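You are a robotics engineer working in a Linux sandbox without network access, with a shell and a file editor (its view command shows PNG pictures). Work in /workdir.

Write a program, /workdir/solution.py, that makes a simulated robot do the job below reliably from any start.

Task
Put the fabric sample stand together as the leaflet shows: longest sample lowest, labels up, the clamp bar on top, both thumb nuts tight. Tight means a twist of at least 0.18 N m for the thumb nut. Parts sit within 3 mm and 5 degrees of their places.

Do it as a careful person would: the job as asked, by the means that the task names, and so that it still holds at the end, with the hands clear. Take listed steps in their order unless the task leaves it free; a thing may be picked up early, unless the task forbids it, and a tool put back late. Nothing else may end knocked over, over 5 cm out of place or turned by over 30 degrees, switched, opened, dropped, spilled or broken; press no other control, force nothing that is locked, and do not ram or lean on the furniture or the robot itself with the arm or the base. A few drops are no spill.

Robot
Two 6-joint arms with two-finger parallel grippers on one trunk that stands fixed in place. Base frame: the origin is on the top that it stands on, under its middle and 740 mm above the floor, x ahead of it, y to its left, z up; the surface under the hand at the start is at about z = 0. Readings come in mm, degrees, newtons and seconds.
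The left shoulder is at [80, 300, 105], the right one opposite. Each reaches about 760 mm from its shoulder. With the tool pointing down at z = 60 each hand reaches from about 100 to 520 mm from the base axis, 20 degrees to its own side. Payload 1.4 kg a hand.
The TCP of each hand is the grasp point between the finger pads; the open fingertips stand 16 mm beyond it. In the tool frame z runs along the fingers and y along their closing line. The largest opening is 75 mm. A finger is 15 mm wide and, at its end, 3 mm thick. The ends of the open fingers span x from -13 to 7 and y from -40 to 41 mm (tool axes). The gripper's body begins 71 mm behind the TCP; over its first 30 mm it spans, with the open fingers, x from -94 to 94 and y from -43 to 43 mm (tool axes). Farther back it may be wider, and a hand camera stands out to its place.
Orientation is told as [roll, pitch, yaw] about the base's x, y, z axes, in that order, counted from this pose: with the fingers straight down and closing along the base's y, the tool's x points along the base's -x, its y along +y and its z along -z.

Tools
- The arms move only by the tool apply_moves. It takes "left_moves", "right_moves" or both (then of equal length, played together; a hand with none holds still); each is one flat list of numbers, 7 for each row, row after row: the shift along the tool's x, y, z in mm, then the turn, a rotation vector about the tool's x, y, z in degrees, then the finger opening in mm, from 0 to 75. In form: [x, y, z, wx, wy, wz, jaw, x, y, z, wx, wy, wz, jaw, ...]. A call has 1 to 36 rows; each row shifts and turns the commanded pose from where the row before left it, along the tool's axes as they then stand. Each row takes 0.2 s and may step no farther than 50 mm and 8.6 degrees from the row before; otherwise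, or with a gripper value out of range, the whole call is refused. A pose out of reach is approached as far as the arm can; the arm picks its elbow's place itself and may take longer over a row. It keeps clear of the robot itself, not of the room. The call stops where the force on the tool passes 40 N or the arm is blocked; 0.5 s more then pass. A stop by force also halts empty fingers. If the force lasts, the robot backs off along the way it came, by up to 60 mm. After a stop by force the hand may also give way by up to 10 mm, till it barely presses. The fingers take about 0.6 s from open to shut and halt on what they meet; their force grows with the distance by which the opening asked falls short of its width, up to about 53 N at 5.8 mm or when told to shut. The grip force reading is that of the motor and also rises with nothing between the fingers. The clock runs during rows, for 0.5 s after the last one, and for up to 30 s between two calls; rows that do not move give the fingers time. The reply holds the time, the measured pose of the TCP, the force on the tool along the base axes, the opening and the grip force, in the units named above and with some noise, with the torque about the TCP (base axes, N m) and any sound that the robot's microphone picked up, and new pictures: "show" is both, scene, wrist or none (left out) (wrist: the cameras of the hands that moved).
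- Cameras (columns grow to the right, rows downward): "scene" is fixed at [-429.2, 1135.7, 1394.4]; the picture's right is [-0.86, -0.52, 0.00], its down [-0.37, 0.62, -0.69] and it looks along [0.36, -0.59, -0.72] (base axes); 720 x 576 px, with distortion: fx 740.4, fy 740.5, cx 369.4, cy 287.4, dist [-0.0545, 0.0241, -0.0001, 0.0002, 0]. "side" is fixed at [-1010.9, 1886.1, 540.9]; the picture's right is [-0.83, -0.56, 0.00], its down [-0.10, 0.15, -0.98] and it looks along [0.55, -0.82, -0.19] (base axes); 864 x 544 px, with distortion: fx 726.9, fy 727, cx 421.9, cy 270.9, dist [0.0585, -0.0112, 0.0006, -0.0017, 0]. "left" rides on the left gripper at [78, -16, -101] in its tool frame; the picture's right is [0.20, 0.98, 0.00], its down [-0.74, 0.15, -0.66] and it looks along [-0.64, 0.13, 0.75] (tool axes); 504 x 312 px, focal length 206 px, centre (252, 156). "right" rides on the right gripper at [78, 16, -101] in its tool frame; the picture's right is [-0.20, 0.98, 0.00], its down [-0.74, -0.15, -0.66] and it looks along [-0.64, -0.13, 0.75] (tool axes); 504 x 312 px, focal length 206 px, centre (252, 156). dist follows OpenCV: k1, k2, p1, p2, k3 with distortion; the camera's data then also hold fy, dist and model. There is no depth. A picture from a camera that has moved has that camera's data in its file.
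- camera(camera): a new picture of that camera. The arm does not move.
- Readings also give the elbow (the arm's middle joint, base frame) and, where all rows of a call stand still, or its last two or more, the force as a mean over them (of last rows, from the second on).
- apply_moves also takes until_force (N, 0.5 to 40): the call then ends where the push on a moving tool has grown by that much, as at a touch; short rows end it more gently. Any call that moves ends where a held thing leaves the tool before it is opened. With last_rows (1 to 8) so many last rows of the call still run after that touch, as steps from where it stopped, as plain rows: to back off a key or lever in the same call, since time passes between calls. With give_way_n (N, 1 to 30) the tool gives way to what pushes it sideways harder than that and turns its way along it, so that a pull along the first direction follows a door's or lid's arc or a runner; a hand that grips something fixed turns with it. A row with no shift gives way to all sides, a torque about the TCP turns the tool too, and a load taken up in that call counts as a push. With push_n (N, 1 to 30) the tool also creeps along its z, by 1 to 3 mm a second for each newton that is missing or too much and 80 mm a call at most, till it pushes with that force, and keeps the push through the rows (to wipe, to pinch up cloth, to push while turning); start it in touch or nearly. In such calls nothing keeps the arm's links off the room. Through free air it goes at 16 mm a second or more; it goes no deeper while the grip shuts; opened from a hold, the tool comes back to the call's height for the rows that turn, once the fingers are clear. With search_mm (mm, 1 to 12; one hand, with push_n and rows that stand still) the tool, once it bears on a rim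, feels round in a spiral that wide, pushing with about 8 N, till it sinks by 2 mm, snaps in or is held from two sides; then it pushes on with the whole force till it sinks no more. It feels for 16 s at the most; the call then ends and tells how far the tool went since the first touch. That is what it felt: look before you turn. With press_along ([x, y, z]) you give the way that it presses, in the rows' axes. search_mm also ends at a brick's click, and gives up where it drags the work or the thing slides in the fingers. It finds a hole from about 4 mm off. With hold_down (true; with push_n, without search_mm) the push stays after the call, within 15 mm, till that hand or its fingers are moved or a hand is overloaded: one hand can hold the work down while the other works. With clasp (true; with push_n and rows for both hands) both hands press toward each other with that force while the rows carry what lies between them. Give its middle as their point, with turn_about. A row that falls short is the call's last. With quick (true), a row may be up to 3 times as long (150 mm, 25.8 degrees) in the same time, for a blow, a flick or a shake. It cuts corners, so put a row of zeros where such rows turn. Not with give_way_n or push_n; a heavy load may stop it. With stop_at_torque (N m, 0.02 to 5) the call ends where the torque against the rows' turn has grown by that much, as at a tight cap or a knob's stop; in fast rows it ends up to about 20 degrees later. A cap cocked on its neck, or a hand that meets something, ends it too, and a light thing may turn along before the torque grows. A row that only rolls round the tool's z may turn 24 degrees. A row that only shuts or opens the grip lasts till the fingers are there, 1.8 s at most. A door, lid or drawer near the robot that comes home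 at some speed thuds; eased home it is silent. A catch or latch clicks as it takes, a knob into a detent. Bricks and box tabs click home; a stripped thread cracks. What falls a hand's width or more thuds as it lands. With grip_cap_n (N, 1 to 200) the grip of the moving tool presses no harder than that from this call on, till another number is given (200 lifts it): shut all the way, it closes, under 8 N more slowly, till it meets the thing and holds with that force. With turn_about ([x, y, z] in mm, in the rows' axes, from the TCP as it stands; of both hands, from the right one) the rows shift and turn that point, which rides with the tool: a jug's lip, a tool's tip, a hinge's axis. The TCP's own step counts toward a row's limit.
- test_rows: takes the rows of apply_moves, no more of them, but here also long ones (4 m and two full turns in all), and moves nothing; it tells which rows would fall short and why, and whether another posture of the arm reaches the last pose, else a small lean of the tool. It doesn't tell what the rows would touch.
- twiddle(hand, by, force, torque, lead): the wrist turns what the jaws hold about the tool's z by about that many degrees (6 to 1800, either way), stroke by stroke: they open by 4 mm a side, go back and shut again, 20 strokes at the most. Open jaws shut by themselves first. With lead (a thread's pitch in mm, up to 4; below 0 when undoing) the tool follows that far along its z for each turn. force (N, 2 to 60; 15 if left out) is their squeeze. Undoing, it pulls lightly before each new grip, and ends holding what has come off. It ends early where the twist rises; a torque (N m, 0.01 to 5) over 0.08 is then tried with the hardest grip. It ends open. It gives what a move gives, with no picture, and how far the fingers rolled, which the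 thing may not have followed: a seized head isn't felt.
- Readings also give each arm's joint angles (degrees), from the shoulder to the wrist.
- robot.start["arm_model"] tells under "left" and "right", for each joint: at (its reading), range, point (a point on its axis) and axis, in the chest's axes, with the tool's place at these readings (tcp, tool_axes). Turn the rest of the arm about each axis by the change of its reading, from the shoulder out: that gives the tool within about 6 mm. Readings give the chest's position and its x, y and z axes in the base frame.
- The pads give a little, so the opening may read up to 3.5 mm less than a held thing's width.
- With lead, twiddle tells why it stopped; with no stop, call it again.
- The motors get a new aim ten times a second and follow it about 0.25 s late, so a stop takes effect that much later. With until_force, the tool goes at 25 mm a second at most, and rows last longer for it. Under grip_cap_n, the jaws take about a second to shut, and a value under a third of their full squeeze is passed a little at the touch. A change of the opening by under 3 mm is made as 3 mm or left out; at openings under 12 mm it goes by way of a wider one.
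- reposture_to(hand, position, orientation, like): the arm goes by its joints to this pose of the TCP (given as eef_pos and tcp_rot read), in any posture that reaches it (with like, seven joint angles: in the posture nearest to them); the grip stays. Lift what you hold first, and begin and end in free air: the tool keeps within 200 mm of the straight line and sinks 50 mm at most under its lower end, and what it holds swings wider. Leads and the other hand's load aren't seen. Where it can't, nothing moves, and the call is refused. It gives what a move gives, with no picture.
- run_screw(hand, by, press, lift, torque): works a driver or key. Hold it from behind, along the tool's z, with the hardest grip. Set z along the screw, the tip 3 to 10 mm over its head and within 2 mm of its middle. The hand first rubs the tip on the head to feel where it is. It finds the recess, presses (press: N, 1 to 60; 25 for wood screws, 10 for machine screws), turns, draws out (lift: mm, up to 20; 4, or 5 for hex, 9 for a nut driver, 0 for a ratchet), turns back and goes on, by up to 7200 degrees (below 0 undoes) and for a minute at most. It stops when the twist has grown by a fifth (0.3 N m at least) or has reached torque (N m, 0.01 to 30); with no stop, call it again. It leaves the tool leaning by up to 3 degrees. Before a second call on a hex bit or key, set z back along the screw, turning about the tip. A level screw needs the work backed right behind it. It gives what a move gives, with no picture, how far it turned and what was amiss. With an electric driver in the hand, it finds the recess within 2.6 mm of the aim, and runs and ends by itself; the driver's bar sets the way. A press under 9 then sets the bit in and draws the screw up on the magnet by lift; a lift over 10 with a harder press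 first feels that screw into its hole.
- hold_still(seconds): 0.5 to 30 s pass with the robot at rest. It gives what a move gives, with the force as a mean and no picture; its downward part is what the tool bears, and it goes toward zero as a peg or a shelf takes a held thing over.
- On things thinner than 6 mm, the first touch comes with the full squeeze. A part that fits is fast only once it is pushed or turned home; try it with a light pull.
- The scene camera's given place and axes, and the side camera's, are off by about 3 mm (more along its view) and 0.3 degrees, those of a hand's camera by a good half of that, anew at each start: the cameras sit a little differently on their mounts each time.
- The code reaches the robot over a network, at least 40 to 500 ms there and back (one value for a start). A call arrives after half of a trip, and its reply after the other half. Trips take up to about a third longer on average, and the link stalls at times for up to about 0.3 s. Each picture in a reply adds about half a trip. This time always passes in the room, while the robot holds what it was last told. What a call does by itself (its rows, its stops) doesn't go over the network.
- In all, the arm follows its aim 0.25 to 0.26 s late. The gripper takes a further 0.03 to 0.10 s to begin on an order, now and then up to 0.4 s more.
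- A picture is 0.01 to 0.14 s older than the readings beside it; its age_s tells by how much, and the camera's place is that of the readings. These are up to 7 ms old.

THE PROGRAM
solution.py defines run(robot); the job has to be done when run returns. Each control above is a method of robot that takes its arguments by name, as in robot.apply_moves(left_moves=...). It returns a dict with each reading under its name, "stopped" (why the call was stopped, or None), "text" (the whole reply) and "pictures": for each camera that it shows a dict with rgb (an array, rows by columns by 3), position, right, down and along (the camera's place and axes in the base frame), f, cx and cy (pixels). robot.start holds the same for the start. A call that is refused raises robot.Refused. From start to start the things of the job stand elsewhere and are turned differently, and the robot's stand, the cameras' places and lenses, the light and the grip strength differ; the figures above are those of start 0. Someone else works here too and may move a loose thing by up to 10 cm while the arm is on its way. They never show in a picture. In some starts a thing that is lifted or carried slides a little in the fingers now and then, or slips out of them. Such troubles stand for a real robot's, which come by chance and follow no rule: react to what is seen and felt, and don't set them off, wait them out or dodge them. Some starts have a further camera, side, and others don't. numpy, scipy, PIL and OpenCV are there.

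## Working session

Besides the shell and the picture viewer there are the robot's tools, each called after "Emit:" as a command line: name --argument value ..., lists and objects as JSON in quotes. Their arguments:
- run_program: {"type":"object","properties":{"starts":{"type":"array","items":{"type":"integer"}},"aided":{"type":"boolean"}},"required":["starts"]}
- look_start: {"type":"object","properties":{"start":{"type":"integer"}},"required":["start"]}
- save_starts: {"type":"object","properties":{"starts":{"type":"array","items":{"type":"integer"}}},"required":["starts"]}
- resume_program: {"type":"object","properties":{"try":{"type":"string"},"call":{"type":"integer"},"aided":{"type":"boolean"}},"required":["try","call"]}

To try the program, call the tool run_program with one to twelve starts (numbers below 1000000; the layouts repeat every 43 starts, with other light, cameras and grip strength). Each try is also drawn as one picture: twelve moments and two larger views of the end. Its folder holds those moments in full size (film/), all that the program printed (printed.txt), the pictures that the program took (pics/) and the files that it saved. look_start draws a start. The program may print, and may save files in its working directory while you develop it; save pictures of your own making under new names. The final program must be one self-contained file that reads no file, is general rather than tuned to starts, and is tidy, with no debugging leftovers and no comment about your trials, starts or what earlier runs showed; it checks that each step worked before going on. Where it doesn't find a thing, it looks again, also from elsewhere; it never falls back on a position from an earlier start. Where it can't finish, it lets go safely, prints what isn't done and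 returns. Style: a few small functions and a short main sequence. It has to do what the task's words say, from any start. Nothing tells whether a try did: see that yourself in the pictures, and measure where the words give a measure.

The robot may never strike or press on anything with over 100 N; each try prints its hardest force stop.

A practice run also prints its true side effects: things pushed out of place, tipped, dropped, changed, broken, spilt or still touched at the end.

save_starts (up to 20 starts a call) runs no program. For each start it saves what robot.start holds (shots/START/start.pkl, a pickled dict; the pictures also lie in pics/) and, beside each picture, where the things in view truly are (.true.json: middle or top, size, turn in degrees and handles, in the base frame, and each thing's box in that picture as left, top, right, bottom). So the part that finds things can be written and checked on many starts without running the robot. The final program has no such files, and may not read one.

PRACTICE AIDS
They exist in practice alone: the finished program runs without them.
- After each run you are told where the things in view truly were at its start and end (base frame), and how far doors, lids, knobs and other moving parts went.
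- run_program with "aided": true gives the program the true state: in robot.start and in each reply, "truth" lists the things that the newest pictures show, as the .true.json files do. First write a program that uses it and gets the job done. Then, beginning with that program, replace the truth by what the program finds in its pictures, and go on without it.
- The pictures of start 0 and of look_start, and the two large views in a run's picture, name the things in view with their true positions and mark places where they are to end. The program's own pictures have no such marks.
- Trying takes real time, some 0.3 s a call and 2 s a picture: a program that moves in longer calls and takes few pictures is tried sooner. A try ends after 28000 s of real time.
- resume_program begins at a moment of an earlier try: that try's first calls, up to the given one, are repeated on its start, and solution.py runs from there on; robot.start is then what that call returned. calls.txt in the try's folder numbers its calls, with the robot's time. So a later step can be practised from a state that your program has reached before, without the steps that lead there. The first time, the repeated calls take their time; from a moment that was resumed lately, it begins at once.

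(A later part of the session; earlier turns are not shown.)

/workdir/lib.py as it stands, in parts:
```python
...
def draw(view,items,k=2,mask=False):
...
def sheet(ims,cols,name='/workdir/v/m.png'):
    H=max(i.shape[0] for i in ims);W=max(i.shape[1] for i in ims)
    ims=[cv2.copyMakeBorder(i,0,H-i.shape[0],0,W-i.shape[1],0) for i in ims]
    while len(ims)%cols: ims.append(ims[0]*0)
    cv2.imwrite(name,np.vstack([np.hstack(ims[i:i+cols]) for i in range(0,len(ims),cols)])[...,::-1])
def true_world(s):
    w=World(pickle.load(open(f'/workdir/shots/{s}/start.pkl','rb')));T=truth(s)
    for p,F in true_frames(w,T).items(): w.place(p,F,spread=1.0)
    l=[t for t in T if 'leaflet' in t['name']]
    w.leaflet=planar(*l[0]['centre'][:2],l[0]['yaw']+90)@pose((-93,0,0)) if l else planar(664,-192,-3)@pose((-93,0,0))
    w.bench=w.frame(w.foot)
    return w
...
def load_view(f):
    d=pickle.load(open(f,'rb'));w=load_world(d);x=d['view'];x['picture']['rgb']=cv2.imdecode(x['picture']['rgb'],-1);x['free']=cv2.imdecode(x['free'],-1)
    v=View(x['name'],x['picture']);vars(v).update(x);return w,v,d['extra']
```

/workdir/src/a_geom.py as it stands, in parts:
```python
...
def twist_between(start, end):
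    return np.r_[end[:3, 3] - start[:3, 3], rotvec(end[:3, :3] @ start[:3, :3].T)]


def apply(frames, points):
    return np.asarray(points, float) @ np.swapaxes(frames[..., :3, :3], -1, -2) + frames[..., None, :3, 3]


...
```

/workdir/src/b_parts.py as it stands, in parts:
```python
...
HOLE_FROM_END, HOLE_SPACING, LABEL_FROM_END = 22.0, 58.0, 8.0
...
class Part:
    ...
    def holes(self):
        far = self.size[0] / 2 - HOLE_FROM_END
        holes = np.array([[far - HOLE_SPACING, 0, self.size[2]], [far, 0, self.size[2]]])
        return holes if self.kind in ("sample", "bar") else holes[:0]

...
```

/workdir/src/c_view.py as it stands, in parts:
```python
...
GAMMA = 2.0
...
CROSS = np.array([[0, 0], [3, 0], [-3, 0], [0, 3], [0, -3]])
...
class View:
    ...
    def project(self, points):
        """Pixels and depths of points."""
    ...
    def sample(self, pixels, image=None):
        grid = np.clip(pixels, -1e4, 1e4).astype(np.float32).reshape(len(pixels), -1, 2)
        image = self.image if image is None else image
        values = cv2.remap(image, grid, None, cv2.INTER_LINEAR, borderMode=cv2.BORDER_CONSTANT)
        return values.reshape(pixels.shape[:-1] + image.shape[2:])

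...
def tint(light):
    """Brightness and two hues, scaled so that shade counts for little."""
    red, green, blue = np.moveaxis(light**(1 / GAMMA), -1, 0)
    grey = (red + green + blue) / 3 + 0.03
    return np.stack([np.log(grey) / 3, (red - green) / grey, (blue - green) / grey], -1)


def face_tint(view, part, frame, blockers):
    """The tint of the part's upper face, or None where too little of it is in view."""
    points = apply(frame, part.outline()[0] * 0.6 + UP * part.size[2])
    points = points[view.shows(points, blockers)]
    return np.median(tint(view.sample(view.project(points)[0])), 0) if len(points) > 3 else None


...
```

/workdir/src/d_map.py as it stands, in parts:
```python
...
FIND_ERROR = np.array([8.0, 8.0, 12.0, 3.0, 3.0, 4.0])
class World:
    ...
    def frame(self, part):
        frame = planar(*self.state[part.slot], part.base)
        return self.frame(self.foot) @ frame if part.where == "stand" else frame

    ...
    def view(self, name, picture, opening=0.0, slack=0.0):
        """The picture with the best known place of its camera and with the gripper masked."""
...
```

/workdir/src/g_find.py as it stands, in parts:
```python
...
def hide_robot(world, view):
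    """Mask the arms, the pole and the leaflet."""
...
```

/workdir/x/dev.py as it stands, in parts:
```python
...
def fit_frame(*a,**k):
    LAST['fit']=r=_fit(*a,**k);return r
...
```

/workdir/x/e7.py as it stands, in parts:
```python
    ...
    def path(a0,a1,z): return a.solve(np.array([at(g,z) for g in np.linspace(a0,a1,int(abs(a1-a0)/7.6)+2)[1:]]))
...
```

```bash
cd /workdir && cat src/h_skills.py src/i_job.py x/dev.py x/nuts.py build.py
```

```text
# ---------------------------------------------------------------- skills

STROKE, TIGHT = 45.0, 0.25


def fingertips(tool):
    """The level frame between the fingertips, with y along their closing line."""
    return pose(apply(tool, [FINGERTIP * UP])[0], rot((0, 0, heading(tool[:3, 1]) - 90)))


def borne_out(view, part, frame, slack):
    """Whether the view has a part in the hand at frame: its holes, or a nut's rims, within slack."""
    if part.kind == "nut":
        return (np.abs(match_edges(view, part, frame, [], 3)[2]) < slack + 0.5).sum() > 8
    holes = [norm(found - expected) for expected, found in match_holes(view, part, frame, [])]
    return bool(holes) and max(holes) < slack and support(view, part, frame, [])[1] > 0.45


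def held_frame(view, part, expected, spread):
    """Where the view has the part that should be in the hand about there, or None."""
    tips = fingertips(view.tool)
    for radii in ((4, 3, 2, 2), (16, 12, 8, 5, 3, 2, 2)):
        frame = fit_frame(view, part, expected, tips, spread, radii)
        if borne_out(view, part, frame, 1.5):
            return frame
    return None


def see(arm):
    """Look from the hand, check what it holds, and return the parts that show on the table."""
    view, part = arm.look(), arm.part
    if part:
        frame = view.tool @ arm.hold
        if not borne_out(view, part, frame, 0.7):
            frame = held_frame(view, part, frame, SLIP_ERROR)
        if frame is None:
            raise Trouble(f"the {part.name} doesn't show in the hand as it should")
        arm.hold = inv(view.tool) @ frame
        rim, normals = part.outline()
        view.cover(apply(frame, np.r_[rim + normals, rim + normals + UP * part.size[2]]))
    return observe(arm.world, view)


def approach(arm, part, grasp):
    """Bring the hand over its place on the part, by sight, and return that place."""
    world = arm.world
    for height in (90, 32):
        expected = world.frame(part) @ grasp
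        arm.travel(arm.above(expected, height))
        seen = part in see(arm)
        if part.where != "table" or norm(twist_between(expected, world.frame(part) @ grasp)) > 15:
            raise Trouble(f"the {part.name} has been moved")
    if not seen:
        part.where = "lost"
        raise Trouble(f"the {part.name} isn't where it was")
    target = world.frame(part) @ grasp
    for _ in range(3):
        arm.hover(raised(target, part.size[2] + 7))
        if norm(twist_between(target, arm.tool)[:2]) < 2.5:
            break
    return target


def take(arm, part, grasp):
    """Grip the part with the fingertips on the table, and lift it."""
    arm.jaw = opening(part)
    target = approach(arm, part, grasp)
    arm.line(raised(target, 2 if part.kind == "nut" else -3), spacing=5)
    if arm.tool[2, 3] > target[2, 3] + part.size[2] * 0.4 + 3.3:
        raise Trouble(f"the fingers didn't get down beside the {part.name}")
    arm.grip(0)
    view = arm.look()
    tips, lying = fingertips(view.tool), arm.world.frame(part)
    aside = tips[:3, 1] * (tips[:3, 1] @ (target - view.tool)[:3, 3])
    frame = held_frame(view, part, pose(-aside) @ lying, GRIP_ERROR)
    if frame is None or not arm.grips(part):
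        raise Trouble(f"the fingers didn't close on the {part.name} as they should")
    arm.part, arm.hold, part.where = part, inv(view.tool) @ frame, "hand"
    arm.rise(40)


def let_go(arm, frame, where, spread):
    arm.grip(opening(arm.part) + 2)
    arm.world.place(arm.part, frame, where, spread)
    arm.part = None


def lay(arm, spot):
    """Put the part in the hand down on the table."""
    arm.travel(arm.above(spot @ inv(arm.hold), 40))
    with suppress(Trouble):
        see(arm)
    arm.line(raised(spot, 12) @ inv(arm.hold))
    arm.line(raised(spot, -6) @ inv(arm.hold), spacing=5)
    let_go(arm, arm.load, "table", 4.0)
    arm.rise(40)


def drag(arm, part, grasp, spot):
    """Press the shut fingers on the part and draw it toward the spot."""
    arm.jaw = 0.0
    start = approach(arm, part, grasp)
    end = spot @ inv(arm.world.frame(part)) @ start
    arm.move([arm.above(start, 0) + SHOULDER * 1.0], step=5)
    arm.move(arm.solve(np.array([nudged(start, twist_between(start, end) * share) for share in np.linspace(0, 1, 9)]))
             + SHOULDER * 1.0, step=10)
    arm.world.place(part, arm.tool @ inv(grasp), spread=25.0)
    arm.rise(40)


def line_up(arm, seat):
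    """Measure the foot and the part in the hand from beside the posts; return the part's frame on their tops."""
    world = arm.world
    on_top = raised(seat, POSTS[0, 2] - seat[2, 3])
    for _ in range(3):
        foot = world.frame(world.foot)
        stations = np.array([foot @ pose((-back, aside, 16)) @ on_top @ inv(arm.hold)
                             for back, aside in product((0, 25, 50), (-105, 105))])
        cost = rate(arm.side, stations, 0, obstacles(world, arm.side), rise=0) + np.arange(6) // 2 / 4
        arm.travel(arm.solve(stations[cost.argmin()]))
        if world.foot in see(arm) and norm(twist_between(foot, world.frame(world.foot))) < 10:
            return world.frame(world.foot) @ on_top
    world.foot.where = "lost"
    raise Trouble("the foot isn't where it was")


def offset(arm, top):
    """How far the holes of the part in the hand are from the tops of the posts."""
    anchor = np.zeros((1, 3)) if arm.part.kind == "nut" else arm.part.holes * [1, 1, 0]
    return (apply(arm.load, anchor) - apply(top, anchor)).mean(0)


def tap(arm, top, aim):
    """Let the part down on the posts at this offset; return where it met them and how low it got."""
    for _ in range(4):
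        arm.hover(pose((*aim, 10)) @ top @ inv(arm.hold))
        over = offset(arm, top)
        if norm(over[:2] - aim) < 1.3 and abs(twist_between(top, arm.load)[5]) < 0.7:
            break
    arm.dip(over[2] + 11)
    return np.r_[over[:2], offset(arm, top)[2]]


def thread(arm, top, doubt, taps):
    """Tap the part where its holes most likely lie over the posts till it sinks; return its frame at their tops."""
    steps = np.arange(-7, 7.1, 0.25)
    grid = np.stack(np.meshgrid(steps, steps), -1)
    chance = np.exp(-0.5 * (grid**2).sum(-1) / doubt**2)
    rim = tap(arm, top, 6 * arm.tool[:2, 1])[2]
    for _ in range(taps):
        best = np.unravel_index(cv2.GaussianBlur(chance, (0, 0), 2).argmax(), chance.shape)
        *spot, height = tap(arm, top, grid[best])
        if height < rim - 3.5:
            return pose((*offset(arm, top)[:2], rim)) @ top
        chance *= 1 - 0.85 * np.exp(-(norm(grid - spot, axis=-1) / 0.9)**4)
        rim += (height - rim) / 4
    return None


def lower(arm, top, depth):
    """Let the part down the posts; where it catches below their threads, lift it a little and try beside."""
    for trial in range(8):
        beside = pose(min(trial, 1) * unit(137 * trial)) @ top @ inv(arm.hold)
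        if trial:
            arm.line(raised(beside, -5))
        arm.line(raised(beside, -23), spacing=6)
        if offset(arm, top)[2] < -16:
            arm.line(raised(beside, -depth - 3), spacing=6)
            break
    if offset(arm, top)[2] > 5.5 - depth:
        raise Trouble(f"the {arm.part.name} sticks on the posts")


def mount(arm, seat):
    """Thread the part in the hand onto the posts and let it down to its seat."""
    world, part, depth = arm.world, arm.part, POSTS[0, 2] - seat[2, 3]
    for doubt, taps in ((1.3, 10), (2.2, 20), (3.5, 30)):
        top = line_up(arm, seat)
        arm.line(raised(top, 20) @ inv(arm.hold))
        top = thread(arm, top, doubt, taps)
        if top is not None:
            break
        arm.rise(25)
    else:
        raise Trouble(f"the {part.name} didn't go onto the posts")
    if part.kind != "nut":
        lower(arm, top, depth)
    let_go(arm, world.frame(world.foot) @ seat, "stand", 1.0)
    arm.line(raised(arm.tool, depth + 15))


def stroke_path(arm, centre):
    """Joints that turn the hand clockwise about a nut, with the lean that is easiest."""
    ahead, options = heading(centre[:2] - BASES[arm.side]), []
    for lean in (12, 16, 20, 24, 28, 32):
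        tools = [planar(*centre[:2], ahead + angle, centre[2]) @ tool_pose((lean / 12, 0, 0), 0, lean) @ TIP
                 for angle in np.linspace(STROKE, -STROKE, 13)]
        options.append(arm.solve(np.array(tools)))
    return min(options, key=lambda joints: strain(joints).max() + norm(joints[0, 4]) / 40)


def tighten(arm, nut):
    """Turn the nut down stroke by stroke till it resists."""
    arm.jaw, twists = 44.0, []
    arm.travel(lifted(arm.side, stroke_path(arm, arm.world.frame(nut)[:3, 3])[0], 35))
    see(arm)
    for _ in range(45):
        centre = arm.world.frame(nut)[:3, 3] + 5 * UP
        path = stroke_path(arm, centre)
        arm.move(path[::-1] if twists else path[:1])
        arm.grip(0)
        if not arm.grips(nut):
            raise Trouble(f"the {nut.name} isn't on its post")
        arm.move(stroke_path(arm, centre - 3 * UP))
        twists.append(arm.sensed("moment")[2])
        arm.grip(44)
        if twists[-1] > TIGHT + np.median([0.05, *twists[:-1]]):
            arm.rise(30)
            return True
        nut.base = max(nut.base - 0.25, POSTS[0, 2] - 12)
    raise Trouble(f"the {nut.name} doesn't get tight")


def recover(arm):
    """Get the hand into free air, and lay down what it still holds."""
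    world, part = arm.world, arm.part
    if part and arm.sensed("width") < part.size[1] - 8:
        world.place(part, arm.load, "lost")
        arm.part = part = None
    if part is None and arm.jaw == 0:
        arm.grip(min(arm.sensed("width") + 18, 75))
    arm.rise(np.clip(CRUISE - arm.tool[2, 3], 5, 40 if part is None else 100))
    arm.sync()
    if part:
        spots = free_spots(world, part)
        cost = rate(arm.side, spots @ inv(arm.hold), opening(part), obstacles(world, arm.side))
        lay(arm, spots[np.argmin(cost + norm(spots[:, :2, 3] - arm.load[:2, 3], axis=1) / 300)])
# ---------------------------------------------------------------- the job

NEAR_LOOKOUTS = [(25, 200, 15), (0, 190, 10), (55, 230, 12)]
FAR_LOOKOUTS = [(90, 190, 10), (-25, 200, 15), (-60, 190, 10), (-5, 300, 15), (35, 320, 20), (75, 300, 15),
                (-40, 320, 20), (0, 400, 28)]


class Job:
    """The two arms at work on one stand."""

    def __init__(self, robot):
        self.robot, self.world = robot, World(robot.start)
        self.arms = {side: Arm(robot, self.world, side) for side in BASES}
        self.arm = None

    def call(self, side):
        """The arm on this side, with the other one out of its way."""
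        if self.arm is not self.arms[side]:
            self.park()
            self.arm = self.arms[side]
            self.arm.sync()
        return self.arm

    def park(self):
        if self.arm and norm(self.arm.joints - PARKED) > 8:
            self.arm.travel(PARKED)

    def overview(self):
        view = self.world.view("scene", self.robot.camera(camera="scene")["pictures"]["scene"])
        observe(self.world, view)
        return view

    def look_from(self, side, joints):
        arm = self.call(side)
        arm.jaw = 75.0
        arm.travel(joints)
        view = arm.look()
        observe(self.world, view)
        return [view, self.overview()]

    def survey(self):
        """Find the foot, and by it the walls and the leaflet, without reaching out."""
        world, views = self.world, [self.overview()]
        for side in BASES:
            self.call(side).travel(PARKED)
        views.append(self.overview())
        for entry in NEAR_LOOKOUTS:
            for side in BASES:
                views += self.look_from(side, lookout(side, *entry))
            if world.foot.where == "table":
                world.bench = world.frame(world.foot)
                world.leaflet = find_leaflet(world, views)
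                if world.leaflet is not None:
                    return
        raise Trouble("the foot or the leaflet is nowhere to be seen")

    def search(self, parts):
        """Look from one place after another, near where they were last seen first, till these parts are found."""
        world = self.world
        places = [(side, lookout(side, *entry)) for entry in NEAR_LOOKOUTS + FAR_LOOKOUTS for side in BASES]
        places = [(side, joints) for side, joints in places
                  if clearance(arm_balls(side, joints, hand_balls(75)), obstacles(world, side)) > 15]
        while places and (lost := [part for part in parts if part.where == "lost"]):
            misses = [norm(forward(*place)[:2, 3] - world.frame(lost[0])[:2, 3]) for place in places]
            self.attempt(self.look_from, *places.pop(np.argmin(misses)))

    def attempt(self, step, *arguments):
        """Try a step; if it goes wrong, get the hand free and empty. Return what the step returns, or None."""
        try:
            return step(*arguments)
        except (Trouble, self.robot.Refused) as trouble:
            print(trouble)
        for _ in range(3):
            with suppress(Trouble, self.robot.Refused):
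                return recover(self.arm)
        raise Trouble(f"the {self.arm.side} arm can't get free")

    def advance(self, part):
        """Mount the part, or bring it to where it can be mounted from."""
        plan = plan_for(self.world, part)
        if plan is None:
            part.where = "lost"
            raise Trouble(f"neither arm can get at the {part.name}")
        arm = self.call(plan.side)
        if plan.action == "drag":
            return drag(arm, part, plan.grasp, plan.target)
        take(arm, part, plan.grasp)
        (mount if plan.action == "mount" else lay)(arm, plan.target)

    def assemble(self, part):
        needed = [self.world.foot, part]
        for _ in range(14):
            self.search(needed)
            if all(thing.where == "table" for thing in needed):
                self.attempt(self.advance, part)
            if part.where == "stand":
                return
        raise Trouble(f"the {part.name} isn't on the stand")

    def fasten(self, nut):
        centre = self.world.frame(nut)[:3, 3]
        side = min(BASES, key=lambda side: strain(stroke_path(self.arms[side], centre)).max() + (side != self.arm.side))
        if not any(self.attempt(tighten, self.call(side), nut) for _ in range(4)):
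            raise Trouble(f"the {nut.name} isn't tight")


def lookout(side, swing, reach, lean):
    """Joints that hold the hand's camera over the table; swing counts toward the other arm."""
    yaw = swing if side == "right" else -swing
    return inverse(side, tool_pose([*BASES[side], 190] + reach * unit(yaw), yaw, lean))


def run(robot):
    job = Job(robot)
    parts = job.world.parts[1:]
    try:
        job.survey()
        job.search(parts)
        for part in parts:
            job.assemble(part)
            if part.kind == "nut":
                job.fasten(part)
        job.fasten(parts[-2])
        print("The stand is put together and both thumb nuts are tight.")
    except (Trouble, robot.Refused) as trouble:
        print(f"Not finished: {trouble}. Not on the stand:", [part.name for part in parts if part.where != "stand"])
    with suppress(Trouble):
        job.attempt(job.park)
# development hooks: logging around the skills
import sys;sys.path.insert(0,'/workdir')
import lib,pickle,time,traceback
from devlog import Logged
np.set_printoptions(precision=1,suppress=True,linewidth=200)
R=None;T0=time.time();JOB=[]
def true_of(part):
    for e in R.log[::-1][:3]:
        if 'truth' in e['reply']:
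            return [(t['centre'],t['yaw'],t['tilt']) for t in e['reply']['truth'] if t['size'][1]==part.size[0] or part.kind=='nut' and 'nut' in t['name']]
    return ''
def hook(name,after=None,before=None,owner=None):
    f=getattr(owner,name) if owner else globals()[name]
    def g(*a,**k):
        if before: before(*a,**k)
        r=f(*a,**k)
        if after: after(r,*a,**k)
        return r
    setattr(owner,name,g) if owner else globals().__setitem__(name,g)
def xyz(F): return np.r_[F[:3,3],heading(F[:3,0])]
LAST={}
def seen(r,w,v):
    it=[(p,w.frame(p)) for p in w.on('table','stand')]+([LAST.pop('held')] if 'held' in LAST else [])
    cv2.imwrite(f'd{R.n:04d}.jpg',lib.draw(v,it,1 if v.name=='scene' else 2,True)[...,::-1])
    t=twist_between(LAST['cam'],v.camera)
    R.say('  obs',v.name,f'dcam {norm(t[:3]):.1f} {norm(t[3:]):.1f}',' '.join(p.name[:4]+('' if p in r else '?') for p in w.parts if p in r or p in w.in_view(v)),'| lost',' '.join(p.name[:4] for p in w.on('lost')))
hook('observe',seen,lambda w,v:(LAST.update(cam=v.camera),lib.dump_view(w,v,f'o{R.n:04d}.pkl')))
_fit=fit_frame
def fit_frame(*a,**k):
    LAST['fit']=r=_fit(*a,**k);return r
def held(r,v,p,h,sp):
    F=LAST['fit'];LAST['held']=(p,F)
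    R.say('  held' if r is not None else '  HELD-BAD','d',(np.kron(np.eye(2),fingertips(v.tool)[:3,:3].T)@twist_between(h,F)),np.round(support(v,p,F,[]),2),'holes',len(match_holes(v,p,F,[])),'tip',apply(inv(F)@v.tool,[[0,0,16]])[0],'load',xyz(F),true_of(p))
    if r is None: cv2.imwrite(f'd{R.n:04d}.jpg',lib.draw(v,[LAST.pop('held')],2,True)[...,::-1])
hook('held_frame',held,lambda v,p,h,sp:lib.dump_view(JOB[0].world,v,f'h{R.n:04d}.pkl',part=JOB[0].world.parts.index(p),expected=h))
hook('place',None,lambda w,p,F,where='table',spread=15.:spread==60 and p.where!='lost' and R.say('  REPLACE',p.name,twist_between(w.frame(p),F)[[0,1,5]]),owner=World)
hook('plan_for',lambda r,w,p:R.say(f'PLAN t={time.time()-T0:.0f}',p.name,xyz(w.frame(p)),r and (r.action,r.side,round(float(r.cost),1),xyz(r.grasp@inv(TIP)),round(np.degrees(np.arccos(-r.grasp[2,2]))),xyz(r.target))))
hook('tap',lambda r,a,top,aim:R.say('  tap',np.array(aim),r,'hov z',round(LAST['hz'],1),'rot',twist_between(top,a.load)[3:],'F',a.sensed('ft_force')))
hook('thread',lambda r,a,top,*k:R.say(' threaded',a.side,a.part.name,r if r is None else (r-top)[:3,3],'q',a.joints,'load',xyz(a.load),true_of(a.part)))
hook('approach',lambda r,a,p,g:R.say(' over',twist_between(r,a.tool),xyz(a.world.frame(p)),true_of(p)))
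hook('grip',lambda r,a,j,**k:j or R.say('  grip',a.sensed('width'),a.sensed('finger_force'),'tip',apply(a.tool,[[0,0,16]])[0],'F',a.sensed('ft_force'),'M',a.sensed('moment')),lambda a,j,**k:j and R.say('  open M',a.sensed('moment'),a.sensed('ft_force'),a.sensed('width')),owner=Arm)
hook('let_go',None,lambda a,F,*k:R.say(' let go',xyz(a.load),xyz(F),true_of(a.part)))
hook('find_leaflet',lambda r,w,v:R.say('LEAFLET',r is not None and xyz(r),'foot',xyz(w.bench)))
hook('dip',None,lambda a,d:LAST.update(hz=d-11),owner=Arm)
hook('__init__',lambda r,j,rb:JOB.append(j),owner=Job)
def keep(j,*a):
    w=j.world;pickle.dump(dict(n=R.n,world={k:v for k,v in vars(w).items() if k not in('parts','foot')},parts=[vars(p) for p in w.parts],arm=j.arm and j.arm.side,
      arms={s:{**{k:v for k,v in vars(a).items() if k not in('robot','world','part','reply')},'part':a.part and w.parts.index(a.part)} for s,a in j.arms.items()}),open(f'ck{R.n:04d}.pkl','wb'))
hook('attempt',None,keep,owner=Job)
_init=Trouble.__init__
def _t(s,*a): _init(s,*a);R.say('TROUBLE',*a)
Trouble.__init__=_t
def restore(j,f):
    d=pickle.load(open(f,'rb'));w=j.world;vars(w).update(d['world'])
    for p,v in zip(w.parts,d['parts']): vars(p).update({k:x for k,x in v.items() if k not in('size','colour')})
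    for s,v in d['arms'].items(): vars(j.arms[s]).update(v);j.arms[s].part=v['part'] and w.parts[v['part']]
    j.arm=d['arm'] and j.arms[d['arm']];R.n=d['n']
main=run
def run(robot):
    global R
    R=Logged(robot)
    try: main(R)
    except Exception: R.say(traceback.format_exc());print(traceback.format_exc()[-600:])
    finally:
        R.say(f'END t={time.time()-T0:.0f} clock',R.log[-1]['reply'].get('clock'),[(s,JOB[0].world.state[JOB[0].world.slots[s]][:6]) for s in BASES]);R.dump()
def path_for(arm,centre,lean):
    ahead=heading(centre[:2]-BASES[arm.side])
    return arm.solve(np.array([planar(*centre[:2], ahead + angle, centre[2]) @ tool_pose((lean / 12, 0, 0), 0, lean) @ TIP for angle in np.linspace(STROKE, -STROKE, 13)]))
def probe(arm,nut):
    arm.jaw=44.
    arm.travel(lifted(arm.side, stroke_path(arm, arm.world.frame(nut)[:3, 3])[0], 35));see(arm)
    def yaw(): return [(t[0][2],t[1]) for t in true_of(nut) if t[0][2]>50]
    for k in range(23):
        centre = arm.world.frame(nut)[:3, 3] + 5 * UP
        path = stroke_path(arm, centre)
        arm.move(path[::-1] if k else path[:1]);arm.grip(0)
        arm.move(stroke_path(arm, centre - 3 * UP));R.say('STROKE',k,arm.sensed('moment')[2],yaw())
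        arm.grip(44);nut.base-=.25
    centre = arm.world.frame(nut)[:3, 3] + 5 * UP
    leans=[l for l in (12,20,26,32) if np.isfinite(strain(path_for(arm,centre,l)).max())]
    for lean,dz in [(leans[-1],0)]*4+[(l,0) for l in leans[:-1]]+[(leans[0],4),(leans[0],-3)]:
        c=centre+dz*UP;arm.move(path_for(arm,c,lean)[::-1]);arm.grip(0);M=[arm.sensed('moment')[2]];z=apply(arm.tool,[[0,0,16]])[0]
        for j in path_for(arm,c-3*UP,lean)[2::2]:
            try: arm.move([j])
            except Trouble: M.append('S');break
            M.append(arm.sensed('moment')[2])
        R.say('PROBE',arm.side,lean,dz,z,M,yaw());arm.grip(44)
        if 'S' in M: arm.sync()
    for tq in (.2,.3,.45):
        arm.move(stroke_path(arm,centre)[::-1]);arm.grip(0)
        try: arm.move(stroke_path(arm,centre-3*UP),stop_at_torque=tq)
        except Trouble: pass
        R.say('PROBE stop',tq,arm.reply['stopped'],arm.sensed('moment')[2],arm.readings[5].round(),yaw());arm.grip(44);arm.sync()
    arm.rise(30)
def main(robot):
    job=Job(robot);w=job.world;job.survey();job.search(w.parts[1:])
    for nut in w.parts[-2:]: job.assemble(nut)
    centre=w.frame(nut)[:3,3]
    job.attempt(probe,job.arm,nut)
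import sys,glob
# build.py [extra files...]: joins src/[a-z]_*.py (+ extras) into solution.py
fs=sorted(glob.glob('/workdir/src/[a-y]_*.py'))+sys.argv[1:]
txt='\n\n'.join(open(f).read().rstrip('\n')+'\n' for f in fs)
open('/workdir/solution.py','w').write(txt)
```

```bash
cd /workdir && export OMP_NUM_THREADS=1 OPENBLAS_NUM_THREADS=1 && cat t/fd.py t/ed.py && cat lib.py && cat devlog.py && python3 t/fd.py 027_start190 6 45 2>&1 | tail -40
```

```text
import sys;sys.path.insert(0,'/workdir')
from lib import *
# fd.py run part-index: why a part is (not) found in each view, using the truth
d=glob.glob(f'runs/{sys.argv[1]}*')[0];k=int(sys.argv[2]);tw=true_world(int(d.split('start')[1])%43);T=tw.frame(tw.parts[k]);ims=[]
for f in sorted(glob.glob(d+'/o*.pkl'))[:int(sys.argv[3])]:
    w,v,_=load_view(f);hide_robot(w,v);p=w.parts[k]
    pts=apply(T,p.outline()[0]);vis=v.shows(pts).mean()
    if vis<.3: continue
    C=[norm((c-T)[:2,3]).round() for c in candidates(w,v,p,[])]
    F=fit_frame(v,p,T,T,FIND_ERROR,(6,4,3,2,2),[],False)
    r=v.camera[:3,3]-T[:3,3]
    print(f[-8:-4],v.name,'vis',round(vis,2),'d',round(norm(r)),'el',round(r[2]/norm(r),2),'cand',*C,'sup',np.round(support(v,p,F,[]),2),'agr',agreement(v,p,F[None],[]).round(1),'found',find(w,v,p,[]) is not None)
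    c=np.int32(v.project(T[:3,3])[0]);im=cv2.copyMakeBorder(v.picture['rgb'],80,80,80,80,0)[c[1]+40:c[1]+120,c[0]+20:c[0]+140];ims.append(cv2.resize(im,None,fx=3,fy=3,interpolation=cv2.INTER_CUBIC))
sheet(ims[-8:],4)
def sub(f,a,b):
    f=name(f);s=open(f).read();assert s.count(a)==1,(f,a,s.count(a));open(f,'w').write(s.replace(a,b))
def between(f,a,b,new):
    f=name(f);s=open(f).read();i=s.index(a);j=s.index(b,i) if b else len(s);open(f,'w').write(s[:i]+new+s[j:])
def name(f):
    import glob
    return f if '/' in f else glob.glob(f'/workdir/src/{f}_*.py')[0]
import glob,pickle,json,os,time
for _f in sorted(glob.glob('/workdir/src/[a-y]_*.py')): exec(compile(open(_f).read(),_f,'exec'))
np.set_printoptions(precision=2,suppress=True,linewidth=170)
def truth(s):
    T={}
    for f in sorted(glob.glob(f'/workdir/shots/{s%43}/pics/*.true.json')):
        for th in json.load(open(f))['things']: T[(th['name'],tuple(th['centre']))]=th
    return list(T.values())
def true_frames(world,things):
    out={};nuts=[p for p in world.parts if p.kind=='nut']
    for t in things:
        if t['name']=='thumb nut': p=nuts.pop(0)
        elif t['name'] in('fabric sample','clamp bar','sample stand foot'): p=[p for p in world.parts if p.size[0]==t['size'][1]][0]
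        else: continue
        out[p]=planar(*t['centre'][:2],t['yaw']+90)
    return out
def draw(view,items,k=2,mask=False):
    im=cv2.resize(view.picture['rgb'],None,fx=k,fy=k,interpolation=cv2.INTER_CUBIC)
    if mask:
        cs,_=cv2.findContours(cv2.resize(view.free,None,fx=k,fy=k),cv2.RETR_LIST,cv2.CHAIN_APPROX_NONE);cv2.drawContours(im,cs,-1,(255,0,255))
    for p,F in items:
        P=p.outline()[0]+[0,0,p.size[2]]
        if p.kind=='foot': P=np.r_[P,POSTS]
        elif p.kind!='nut': P=np.r_[P,p.holes]
        else: P=np.r_[P,p.outline()[0]]
        uv,z=view.project(apply(F,P))
        for u in uv[z>20]:
            if abs(u).max()<3000: cv2.circle(im,tuple(np.int32((u*k+(k-1)/2)*16)),int(14),(0,255,0),-1,cv2.LINE_AA,4)
    return im
def sheet(ims,cols,name='/workdir/v/m.png'):
    H=max(i.shape[0] for i in ims);W=max(i.shape[1] for i in ims)
    ims=[cv2.copyMakeBorder(i,0,H-i.shape[0],0,W-i.shape[1],0) for i in ims]
    while len(ims)%cols: ims.append(ims[0]*0)
    cv2.imwrite(name,np.vstack([np.hstack(ims[i:i+cols]) for i in range(0,len(ims),cols)])[...,::-1])
def true_world(s):
    w=World(pickle.load(open(f'/workdir/shots/{s}/start.pkl','rb')));T=truth(s)
    for p,F in true_frames(w,T).items(): w.place(p,F,spread=1.0)
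    l=[t for t in T if 'leaflet' in t['name']]
    w.leaflet=planar(*l[0]['centre'][:2],l[0]['yaw']+90)@pose((-93,0,0)) if l else planar(664,-192,-3)@pose((-93,0,0))
    w.bench=w.frame(w.foot)
    return w
SURVEYS=sorted(glob.glob('/workdir/runs/024_start*'))
def replay(d,w=None):
    """yields (world, name, picture, opening, slack) for each picture of a logged run, keeping world.postures"""
    L=pickle.load(open(d+'/log.pkl','rb'))
    width={s:75. for s in BASES}
    for e in L:
        r=e['reply']
        for s in BASES:
            if s+'_eef_pos' in r: w.postures[s]=inverse(s,read_pose(r,s));width[s]=r[s+'_width']
        if e['name']=='start': yield 'scene',r['pictures']['scene'],0,0
        if e['name']=='camera':
            n=e['kw']['camera'];yield n,r['pictures'][n],width.get(n,0),e.get('slack',0)
def world_for(d,true=True):
    s=int(d.split('start')[-1]);w=World(pickle.load(open(d+'/log.pkl','rb'))[0]['reply']);tw=true_world(s%43)
    if true:
        for p,q in zip(w.parts,tw.parts): w.place(p,tw.frame(q),spread=1.0)
        w.bench,w.leaflet=tw.bench,tw.leaflet
    return w,tw
def dump_world(w): return dict(world={k:v for k,v in vars(w).items() if k not in('parts','foot')},parts=[dict(vars(p)) for p in w.parts])
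def load_world(d):
    w=World(pickle.load(open('/workdir/shots/0/start.pkl','rb')));vars(w).update(d['world'])
    for p,v in zip(w.parts,d['parts']): vars(p).update({k:x for k,x in v.items() if k not in('size','colour')})
    return w
def dump_view(w,v,f,**extra):
    pic={**v.picture,'rgb':cv2.imencode('.png',v.picture['rgb'])[1]}
    pickle.dump(dict(dump_world(w),view={**{k:x for k,x in vars(v).items() if k not in('image','picture','free')},'picture':pic,'free':cv2.imencode('.png',v.free)[1]},extra=extra),open(f,'wb'))
def load_view(f):
    d=pickle.load(open(f,'rb'));w=load_world(d);x=d['view'];x['picture']['rgb']=cv2.imdecode(x['picture']['rgb'],-1);x['free']=cv2.imdecode(x['free'],-1)
    v=View(x['name'],x['picture']);vars(v).update(x);return w,v,d['extra']
import pickle,time,sys
import numpy as np
class Logged:
    """wraps the robot, keeps every call and reply"""
    def __init__(s,robot,first=0):
        s._r=robot;s.start=robot.start;s.Refused=robot.Refused;s.log=[dict(name='start',kw={},reply=dict(robot.start))];s.n=first
        s.f=open('dbg.txt','w')
    def say(s,*a):
        print(f'[{s.n}]',*a,file=s.f,flush=True)
    def __getattr__(s,name):
        fn=getattr(s._r,name)
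        def call(**kw):
            t=time.time();r=fn(**kw);s.n+=1
            s.log.append(dict(name=name,kw=kw,reply={**r,'pictures':{k:{a:b for a,b in v.items() if a!='rgb'} for k,v in r.get('pictures',{}).items()}},n=s.n,dt=time.time()-t))
            if r.get('stopped') or 'out of reach' in r['text']: s.say('STOP',r['stopped'],' '.join(l for l in r['text'].split('\n') if not l.startswith(('left_','right_','chest','clock')))[:300])
            return r
        return call
    def dump(s): pickle.dump(s.log,open('log.pkl','wb'))
0001 scene vis 0.59 d 1922 el 0.46 cand sup [57.    0.96] agr [-0.7] found False
0006 scene vis 0.59 d 1922 el 0.46 cand sup [55.    0.96] agr [-0.8] found False
0010 scene vis 0.61 d 1923 el 0.46 cand sup [59.    0.97] agr [-0.7] found False
0015 scene vis 0.59 d 1923 el 0.46 cand sup [57.    0.96] agr [-0.7] found False
0019 left vis 1.0 d 900 el 0.3 cand 16.0 sup [93.    0.76] agr [-2.7] found False
0020 scene vis 0.38 d 1923 el 0.46 cand 5.0 41.0 sup [38.    0.95] agr [0.3] found False
0029 left vis 0.73 d 812 el 0.33 cand 4.0 36.0 29.0 sup [69.    0.91] agr [-1.6] found False
0039 left vis 0.59 d 831 el 0.33 cand sup [52.    0.87] agr [-0.8] found False
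0040 scene vis 0.61 d 1924 el 0.46 cand 4.0 36.0 68.0 sup [58.    0.98] agr [-0.9] found False
0044 right vis 1.0 d 703 el 0.39 cand 5.0 30.0 37.0 69.0 sup [98.    0.97] agr [-5.1] found False
0050 scene vis 0.61 d 1924 el 0.46 cand 4.0 36.0 65.0 sup [58.    0.97] agr [-0.7] found False
0055 scene vis 0.61 d 1924 el 0.46 cand 4.0 36.0 65.0 sup [58.    0.97] agr [-0.7] found False
0059 left vis 1.0 d 737 el 0.35 cand 4.0 31.0 36.0 sup [99.    0.84] agr [-5.] found False
0060 scene vis 0.61 d 1924 el 0.46 cand 4.0 36.0 65.0 sup [58.    0.97] agr [-0.8] found False
0064 right vis 0.89 d 607 el 0.43 cand 5.0 37.0 28.0 sup [92.    0.96] agr [-6.4] found False
0069 left vis 0.79 d 863 el 0.32 cand 9.0 29.0 40.0 sup [71.    0.93] agr [-1.3] found False
0070 scene vis 0.59 d 1924 el 0.46 cand 4.0 36.0 68.0 sup [57.    0.96] agr [-0.8] found False
0074 right vis 1.0 d 671 el 0.41 cand 5.0 sup [99.    0.88] agr [-5.9] found False
0075 scene vis 0.59 d 1924 el 0.46 cand 4.0 36.0 65.0 sup [57.    0.96] agr [-0.7] found False
0080 scene vis 0.59 d 1924 el 0.46 cand 4.0 36.0 65.0 sup [57.    0.96] agr [-0.8] found False
0084 right vis 0.8 d 672 el 0.4 cand 9.0 39.0 sup [78.   0.9] agr [-4.8] found False
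0085 scene vis 0.59 d 1924 el 0.46 cand 4.0 36.0 65.0 sup [57.    0.96] agr [-0.8] found False
0087 right vis 0.32 d 578 el 0.47 cand sup [26.    0.81] agr [0.4] found False
0088 scene vis 0.59 d 1924 el 0.46 cand 4.0 36.0 sup [57.    0.96] agr [-0.7] found False
0093 scene vis 0.59 d 1924 el 0.46 cand 4.0 36.0 68.0 sup [57.    0.96] agr [-0.7] found False
0098 scene vis 0.59 d 1924 el 0.46 cand 4.0 36.0 68.0 sup [57.    0.96] agr [-0.7] found False
0100 right vis 0.77 d 493 el 0.5 cand 13.0 45.0 sup [77.    0.97] agr [-2.5] found False
0101 scene vis 0.59 d 1924 el 0.46 cand 4.0 36.0 68.0 sup [57.    0.96] agr [-0.7] found False
0104 scene vis 0.59 d 1924 el 0.46 cand 4.0 36.0 68.0 sup [57.    0.96] agr [-0.7] found False
```

View /workdir/v/m.png

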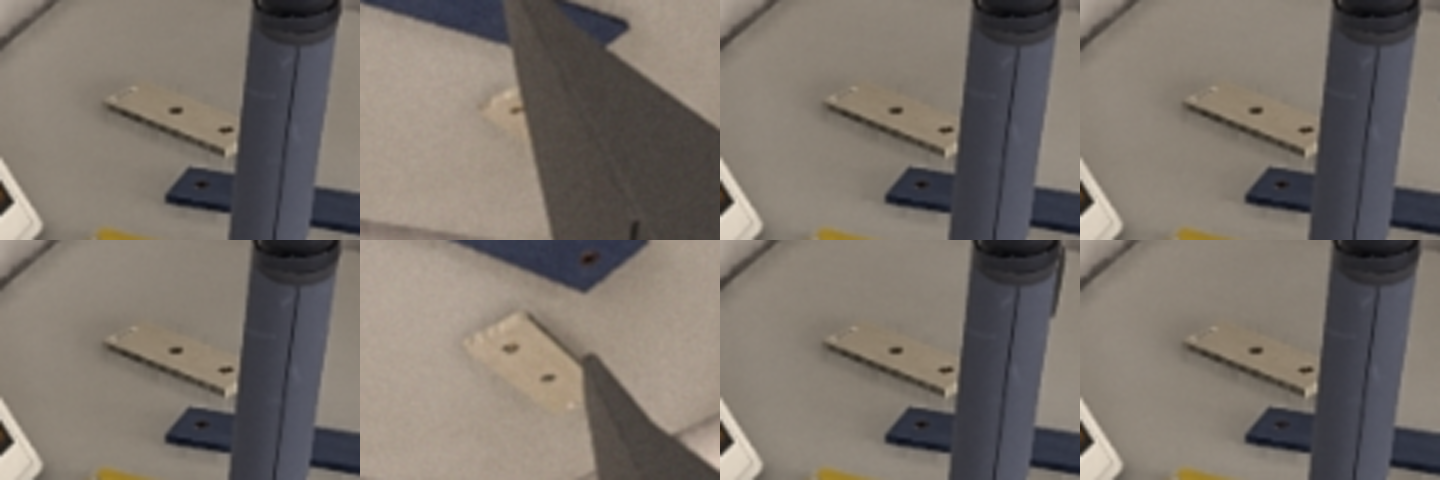

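```bash
cd /workdir && export OMP_NUM_THREADS=1 OPENBLAS_NUM_THREADS=1 && cat > t/ag.py <<'EOF'
import sys;sys.path.insert(0,'/workdir')
from lib import *
d=glob.glob(f'runs/{sys.argv[1]}*')[0];k=int(sys.argv[2]);tw=true_world(int(d.split('start')[1])%43);T=tw.frame(tw.parts[k]);ims=[]
for n in sys.argv[3:]:
    w,v,_=load_view(d+f'/o{int(n):04d}.pkl');hide_robot(w,v);part=w.parts[k]
    F=fit_frame(v,part,T,T,FIND_ERROR,(6,4,3,2,2),[],False);frames=F[None];view=v;blockers=[]
    face, end = face_tint(view, part, frames[len(frames) // 2], blockers), part.size[0] / 2
    marks = [[[(side * (end + 8), y), (side * (end - 5), y)] for y in (14, 19)] for side in (-1, 1)]
    marks += [[[(x, 0), (x + step, 0)] for step in (-12, 12)] for x in part.holes[:, 0]]
    marks += [[[(LABEL_FROM_END - end, y), (20 - end, y)] for y in (-12, 2)]] * (part.kind == "sample")
    spots = np.array([[*(mark + CROSS), beside] for mark, beside in np.reshape(marks, (-1, 2, 2))])
    points = apply(frames, np.insert(spots.reshape(-1, 2), 2, part.size[2], axis=1))
    tints = tint(view.sample(view.project(points)[0])).reshape(len(frames), len(spots), -1, 3)
    own, off_face = tint(np.array(part.colour)**GAMMA), (tints[:, :, -1] - face) * [0.6, 1, 1]
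    contrast, first_hole, label = tints - tints[:, :, -1:], 4, 4 + 2 * len(part.holes)
    contrast = np.c_[norm(contrast[:, :first_hole, 0], axis=-1) / (0.03 + 0.1 * norm(own)),
                     -contrast[:, first_hole:label, :, 0].min(2) / 0.06, contrast[:, label:, :, 0].max(2) / 0.03]
    on_face = 1 / (1 + (norm(off_face, axis=-1) / (norm(off_face + own * [0.6, 1, 1], axis=-1) + 1e-6))**4)
    print(n,twist_between(T,F),'\n',contrast[0],'\n',on_face[0],face,own)
    im=draw(v,[(part,F)],4);c=np.int32(v.project(T[:3,3])[0]*4);im=cv2.copyMakeBorder(im,200,200,200,200,0)[c[1]+50:c[1]+350,c[0]:c[0]+400];ims.append(im)
sheet(ims,4)
EOF
python3 t/ag.py 027_start190 6 44 64 74 100 40 19 59 84
```

```text
44 [-1.78 -5.73 -2.73  0.97 -1.32  1.84] 
 [ 1.11  1.21  1.08  1.14 -0.    0.8  -0.    0.28  0.    0.3 ] 
 [1.   1.   0.45 0.54 0.96 1.   0.9  0.99 1.   1.  ] [-0.16  0.12 -0.16] [-0.02  0.04 -0.06]
64 [-2.6  -5.23 -3.57  0.87  0.11  0.2 ] 
 [ 1.29  1.    2.01  1.27 -0.    0.35 -0.    0.96  0.    0.06] 
 [1.   1.   0.18 0.05 0.94 1.   0.88 0.81 1.   1.  ] [-0.17  0.13 -0.16] [-0.02  0.04 -0.06]
74 [-3.08 -3.85 -2.37  1.59 -0.82  0.88] 
 [ 0.91  1.02  1.23  1.2   0.21  0.52 -0.    0.58  0.04  0.2 ] 
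 [0.98 1.   0.59 0.26 0.98 1.   0.98 0.99 1.   1.  ] [-0.15  0.13 -0.16] [-0.02  0.04 -0.06]
100 [-3.42 -2.4   0.52  1.15 -1.44  0.9 ] 
 [ 0.83  0.93  1.36  1.5   0.44  1.47 -0.    0.78  0.    0.64] 
 [0.99 0.99 0.64 0.84 0.97 1.   0.91 0.99 0.77 1.  ] [-0.16  0.13 -0.15] [-0.02  0.04 -0.06]
40 [-0.61 -0.88 -0.27  0.43  0.45 -0.54] 
 [1.12 1.14 0.6  0.71 2.56 2.68 2.37 2.09 0.03 0.16] 
 [0.99 1.   0.3  0.3  1.   1.   1.   0.12 1.   1.  ] [-0.22  0.11 -0.15] [-0.02  0.04 -0.06]
19 [ 0.12 -1.71 -0.75  0.23  1.27 -1.17] 
 [0.98 0.99 1.27 1.02 0.72 0.65 1.01 0.79 0.73 0.  ] 
 [0.59 0.88 1.   0.97 1.   1.   1.   1.   1.   1.  ] [-0.2   0.1  -0.16] [-0.02  0.04 -0.06]
59 [-3.63 -2.88  0.43  1.52 -0.04  1.83] 
 [0.84 0.94 1.45 1.2  0.39 0.78 0.04 0.61 0.   0.52] 
 [1.   1.   0.19 0.12 1.   1.   1.   1.   1.   1.  ] [-0.19  0.1  -0.15] [-0.02  0.04 -0.06]
84 [-2.12 -2.78 -2.52  2.44 -0.46  1.16] 
 [ 1.18  1.05  0.97  1.15 -0.    0.81 -0.    0.59  0.    0.21] 
 [1.   1.   0.96 0.44 0.97 1.   0.94 0.97 1.   1.  ] [-0.14  0.12 -0.15] [-0.02  0.04 -0.06]
```

View /workdir/v/m.png

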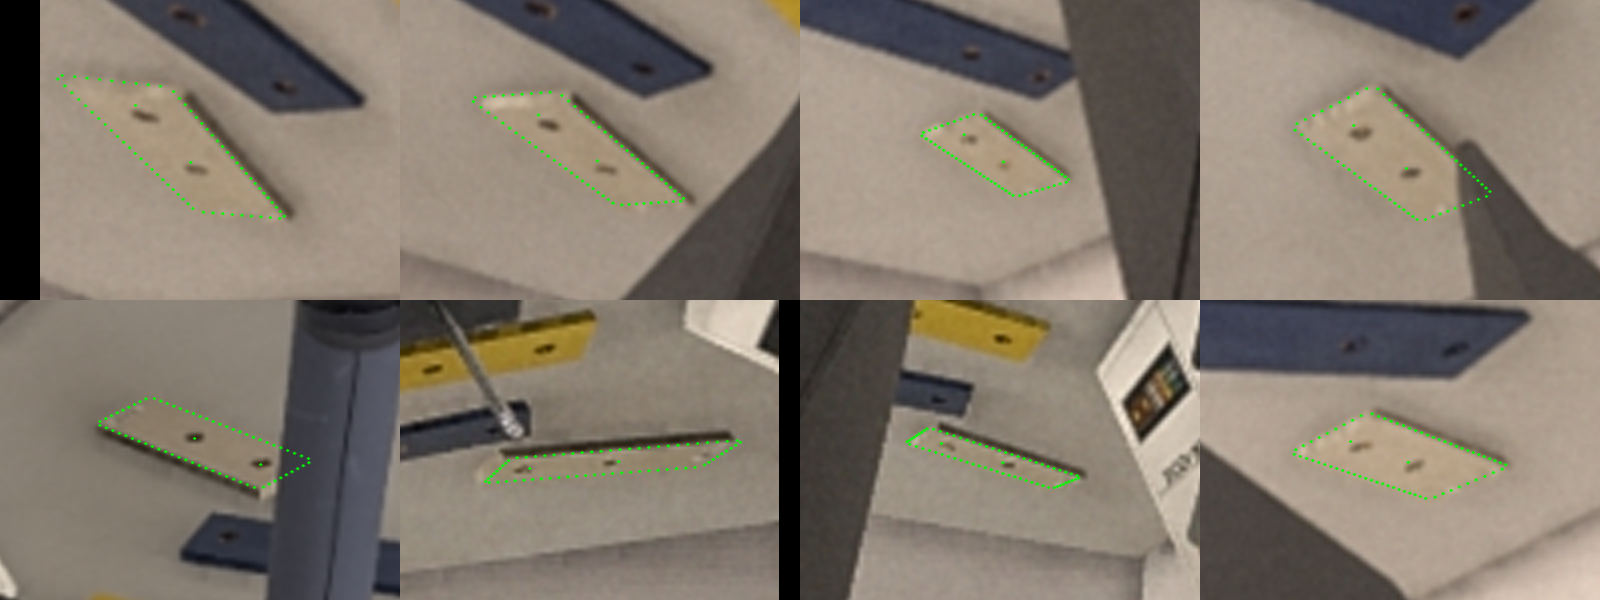

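```bash
cd /workdir && cat t/sv.py && ls runs | sed 's/_start.*//' | uniq -c | tail -8 && ls runs/027_start190 | head -30
```

```text
import sys;sys.path.insert(0,'/workdir')
from lib import *
# whole survey replay: map against truth after each picture
def err(w,tw):
    o=[]
    for p,q in zip(w.parts,tw.parts):
        if p.where=='lost': o.append('  -  ');continue
        T=[tw.frame(q)] if p.kind!='nut' else [tw.frame(n) for n in tw.parts[-2:]]
        F=w.frame(p);e=min((twist_between(G,F) for G in T),key=lambda e:norm(e[:2]))
        a=abs(wrap(heading(F[:3,0])-heading(T[0][:3,0])));a=0 if p.kind=='nut' else min(a,180-a) if p.kind=='bar' else a
        o.append(f'{norm(e[:2]):3.0f}'+('F' if a>90 else '!' if a>4 else ' ')+('*' if p in ok else ' '))
    return ''.join(o)
if __name__=='__main__':
  for d in SURVEYS[int(sys.argv[1])::2]:
    w,tw=world_for(d,False);print(d[-8:])
    for i,(n,pic,op,sl) in enumerate(replay(d,w)):
        t=time.time();v=w.view(n,pic,op,sl);ok=observe(w,v)
        if w.bench is None and w.foot.where=='table': w.bench=w.frame(w.foot);w.leaflet=tw.leaflet
        if i in(1,6,9): print(f' {i:2d} {n:5s}',err(w,tw))
      1 020
      1 021
      1 022
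      1 023
     12 024
      4 025
      2 026
      8 027
calls.txt
ck0015.pkl
ck0020.pkl
ck0025.pkl
ck0030.pkl
ck0035.pkl
ck0040.pkl
ck0045.pkl
ck0050.pkl
ck0055.pkl
ck0060.pkl
ck0065.pkl
ck0070.pkl
ck0075.pkl
ck0080.pkl
ck0085.pkl
ck0088.pkl
ck0093.pkl
ck0098.pkl
ck0101.pkl
ck0104.pkl
ck0125.pkl
ck0127.pkl
ck0132.pkl
ck0135.pkl
ck0158.pkl
d0001.jpg
d0006.jpg
d0009.jpg
d0010.jpg
```

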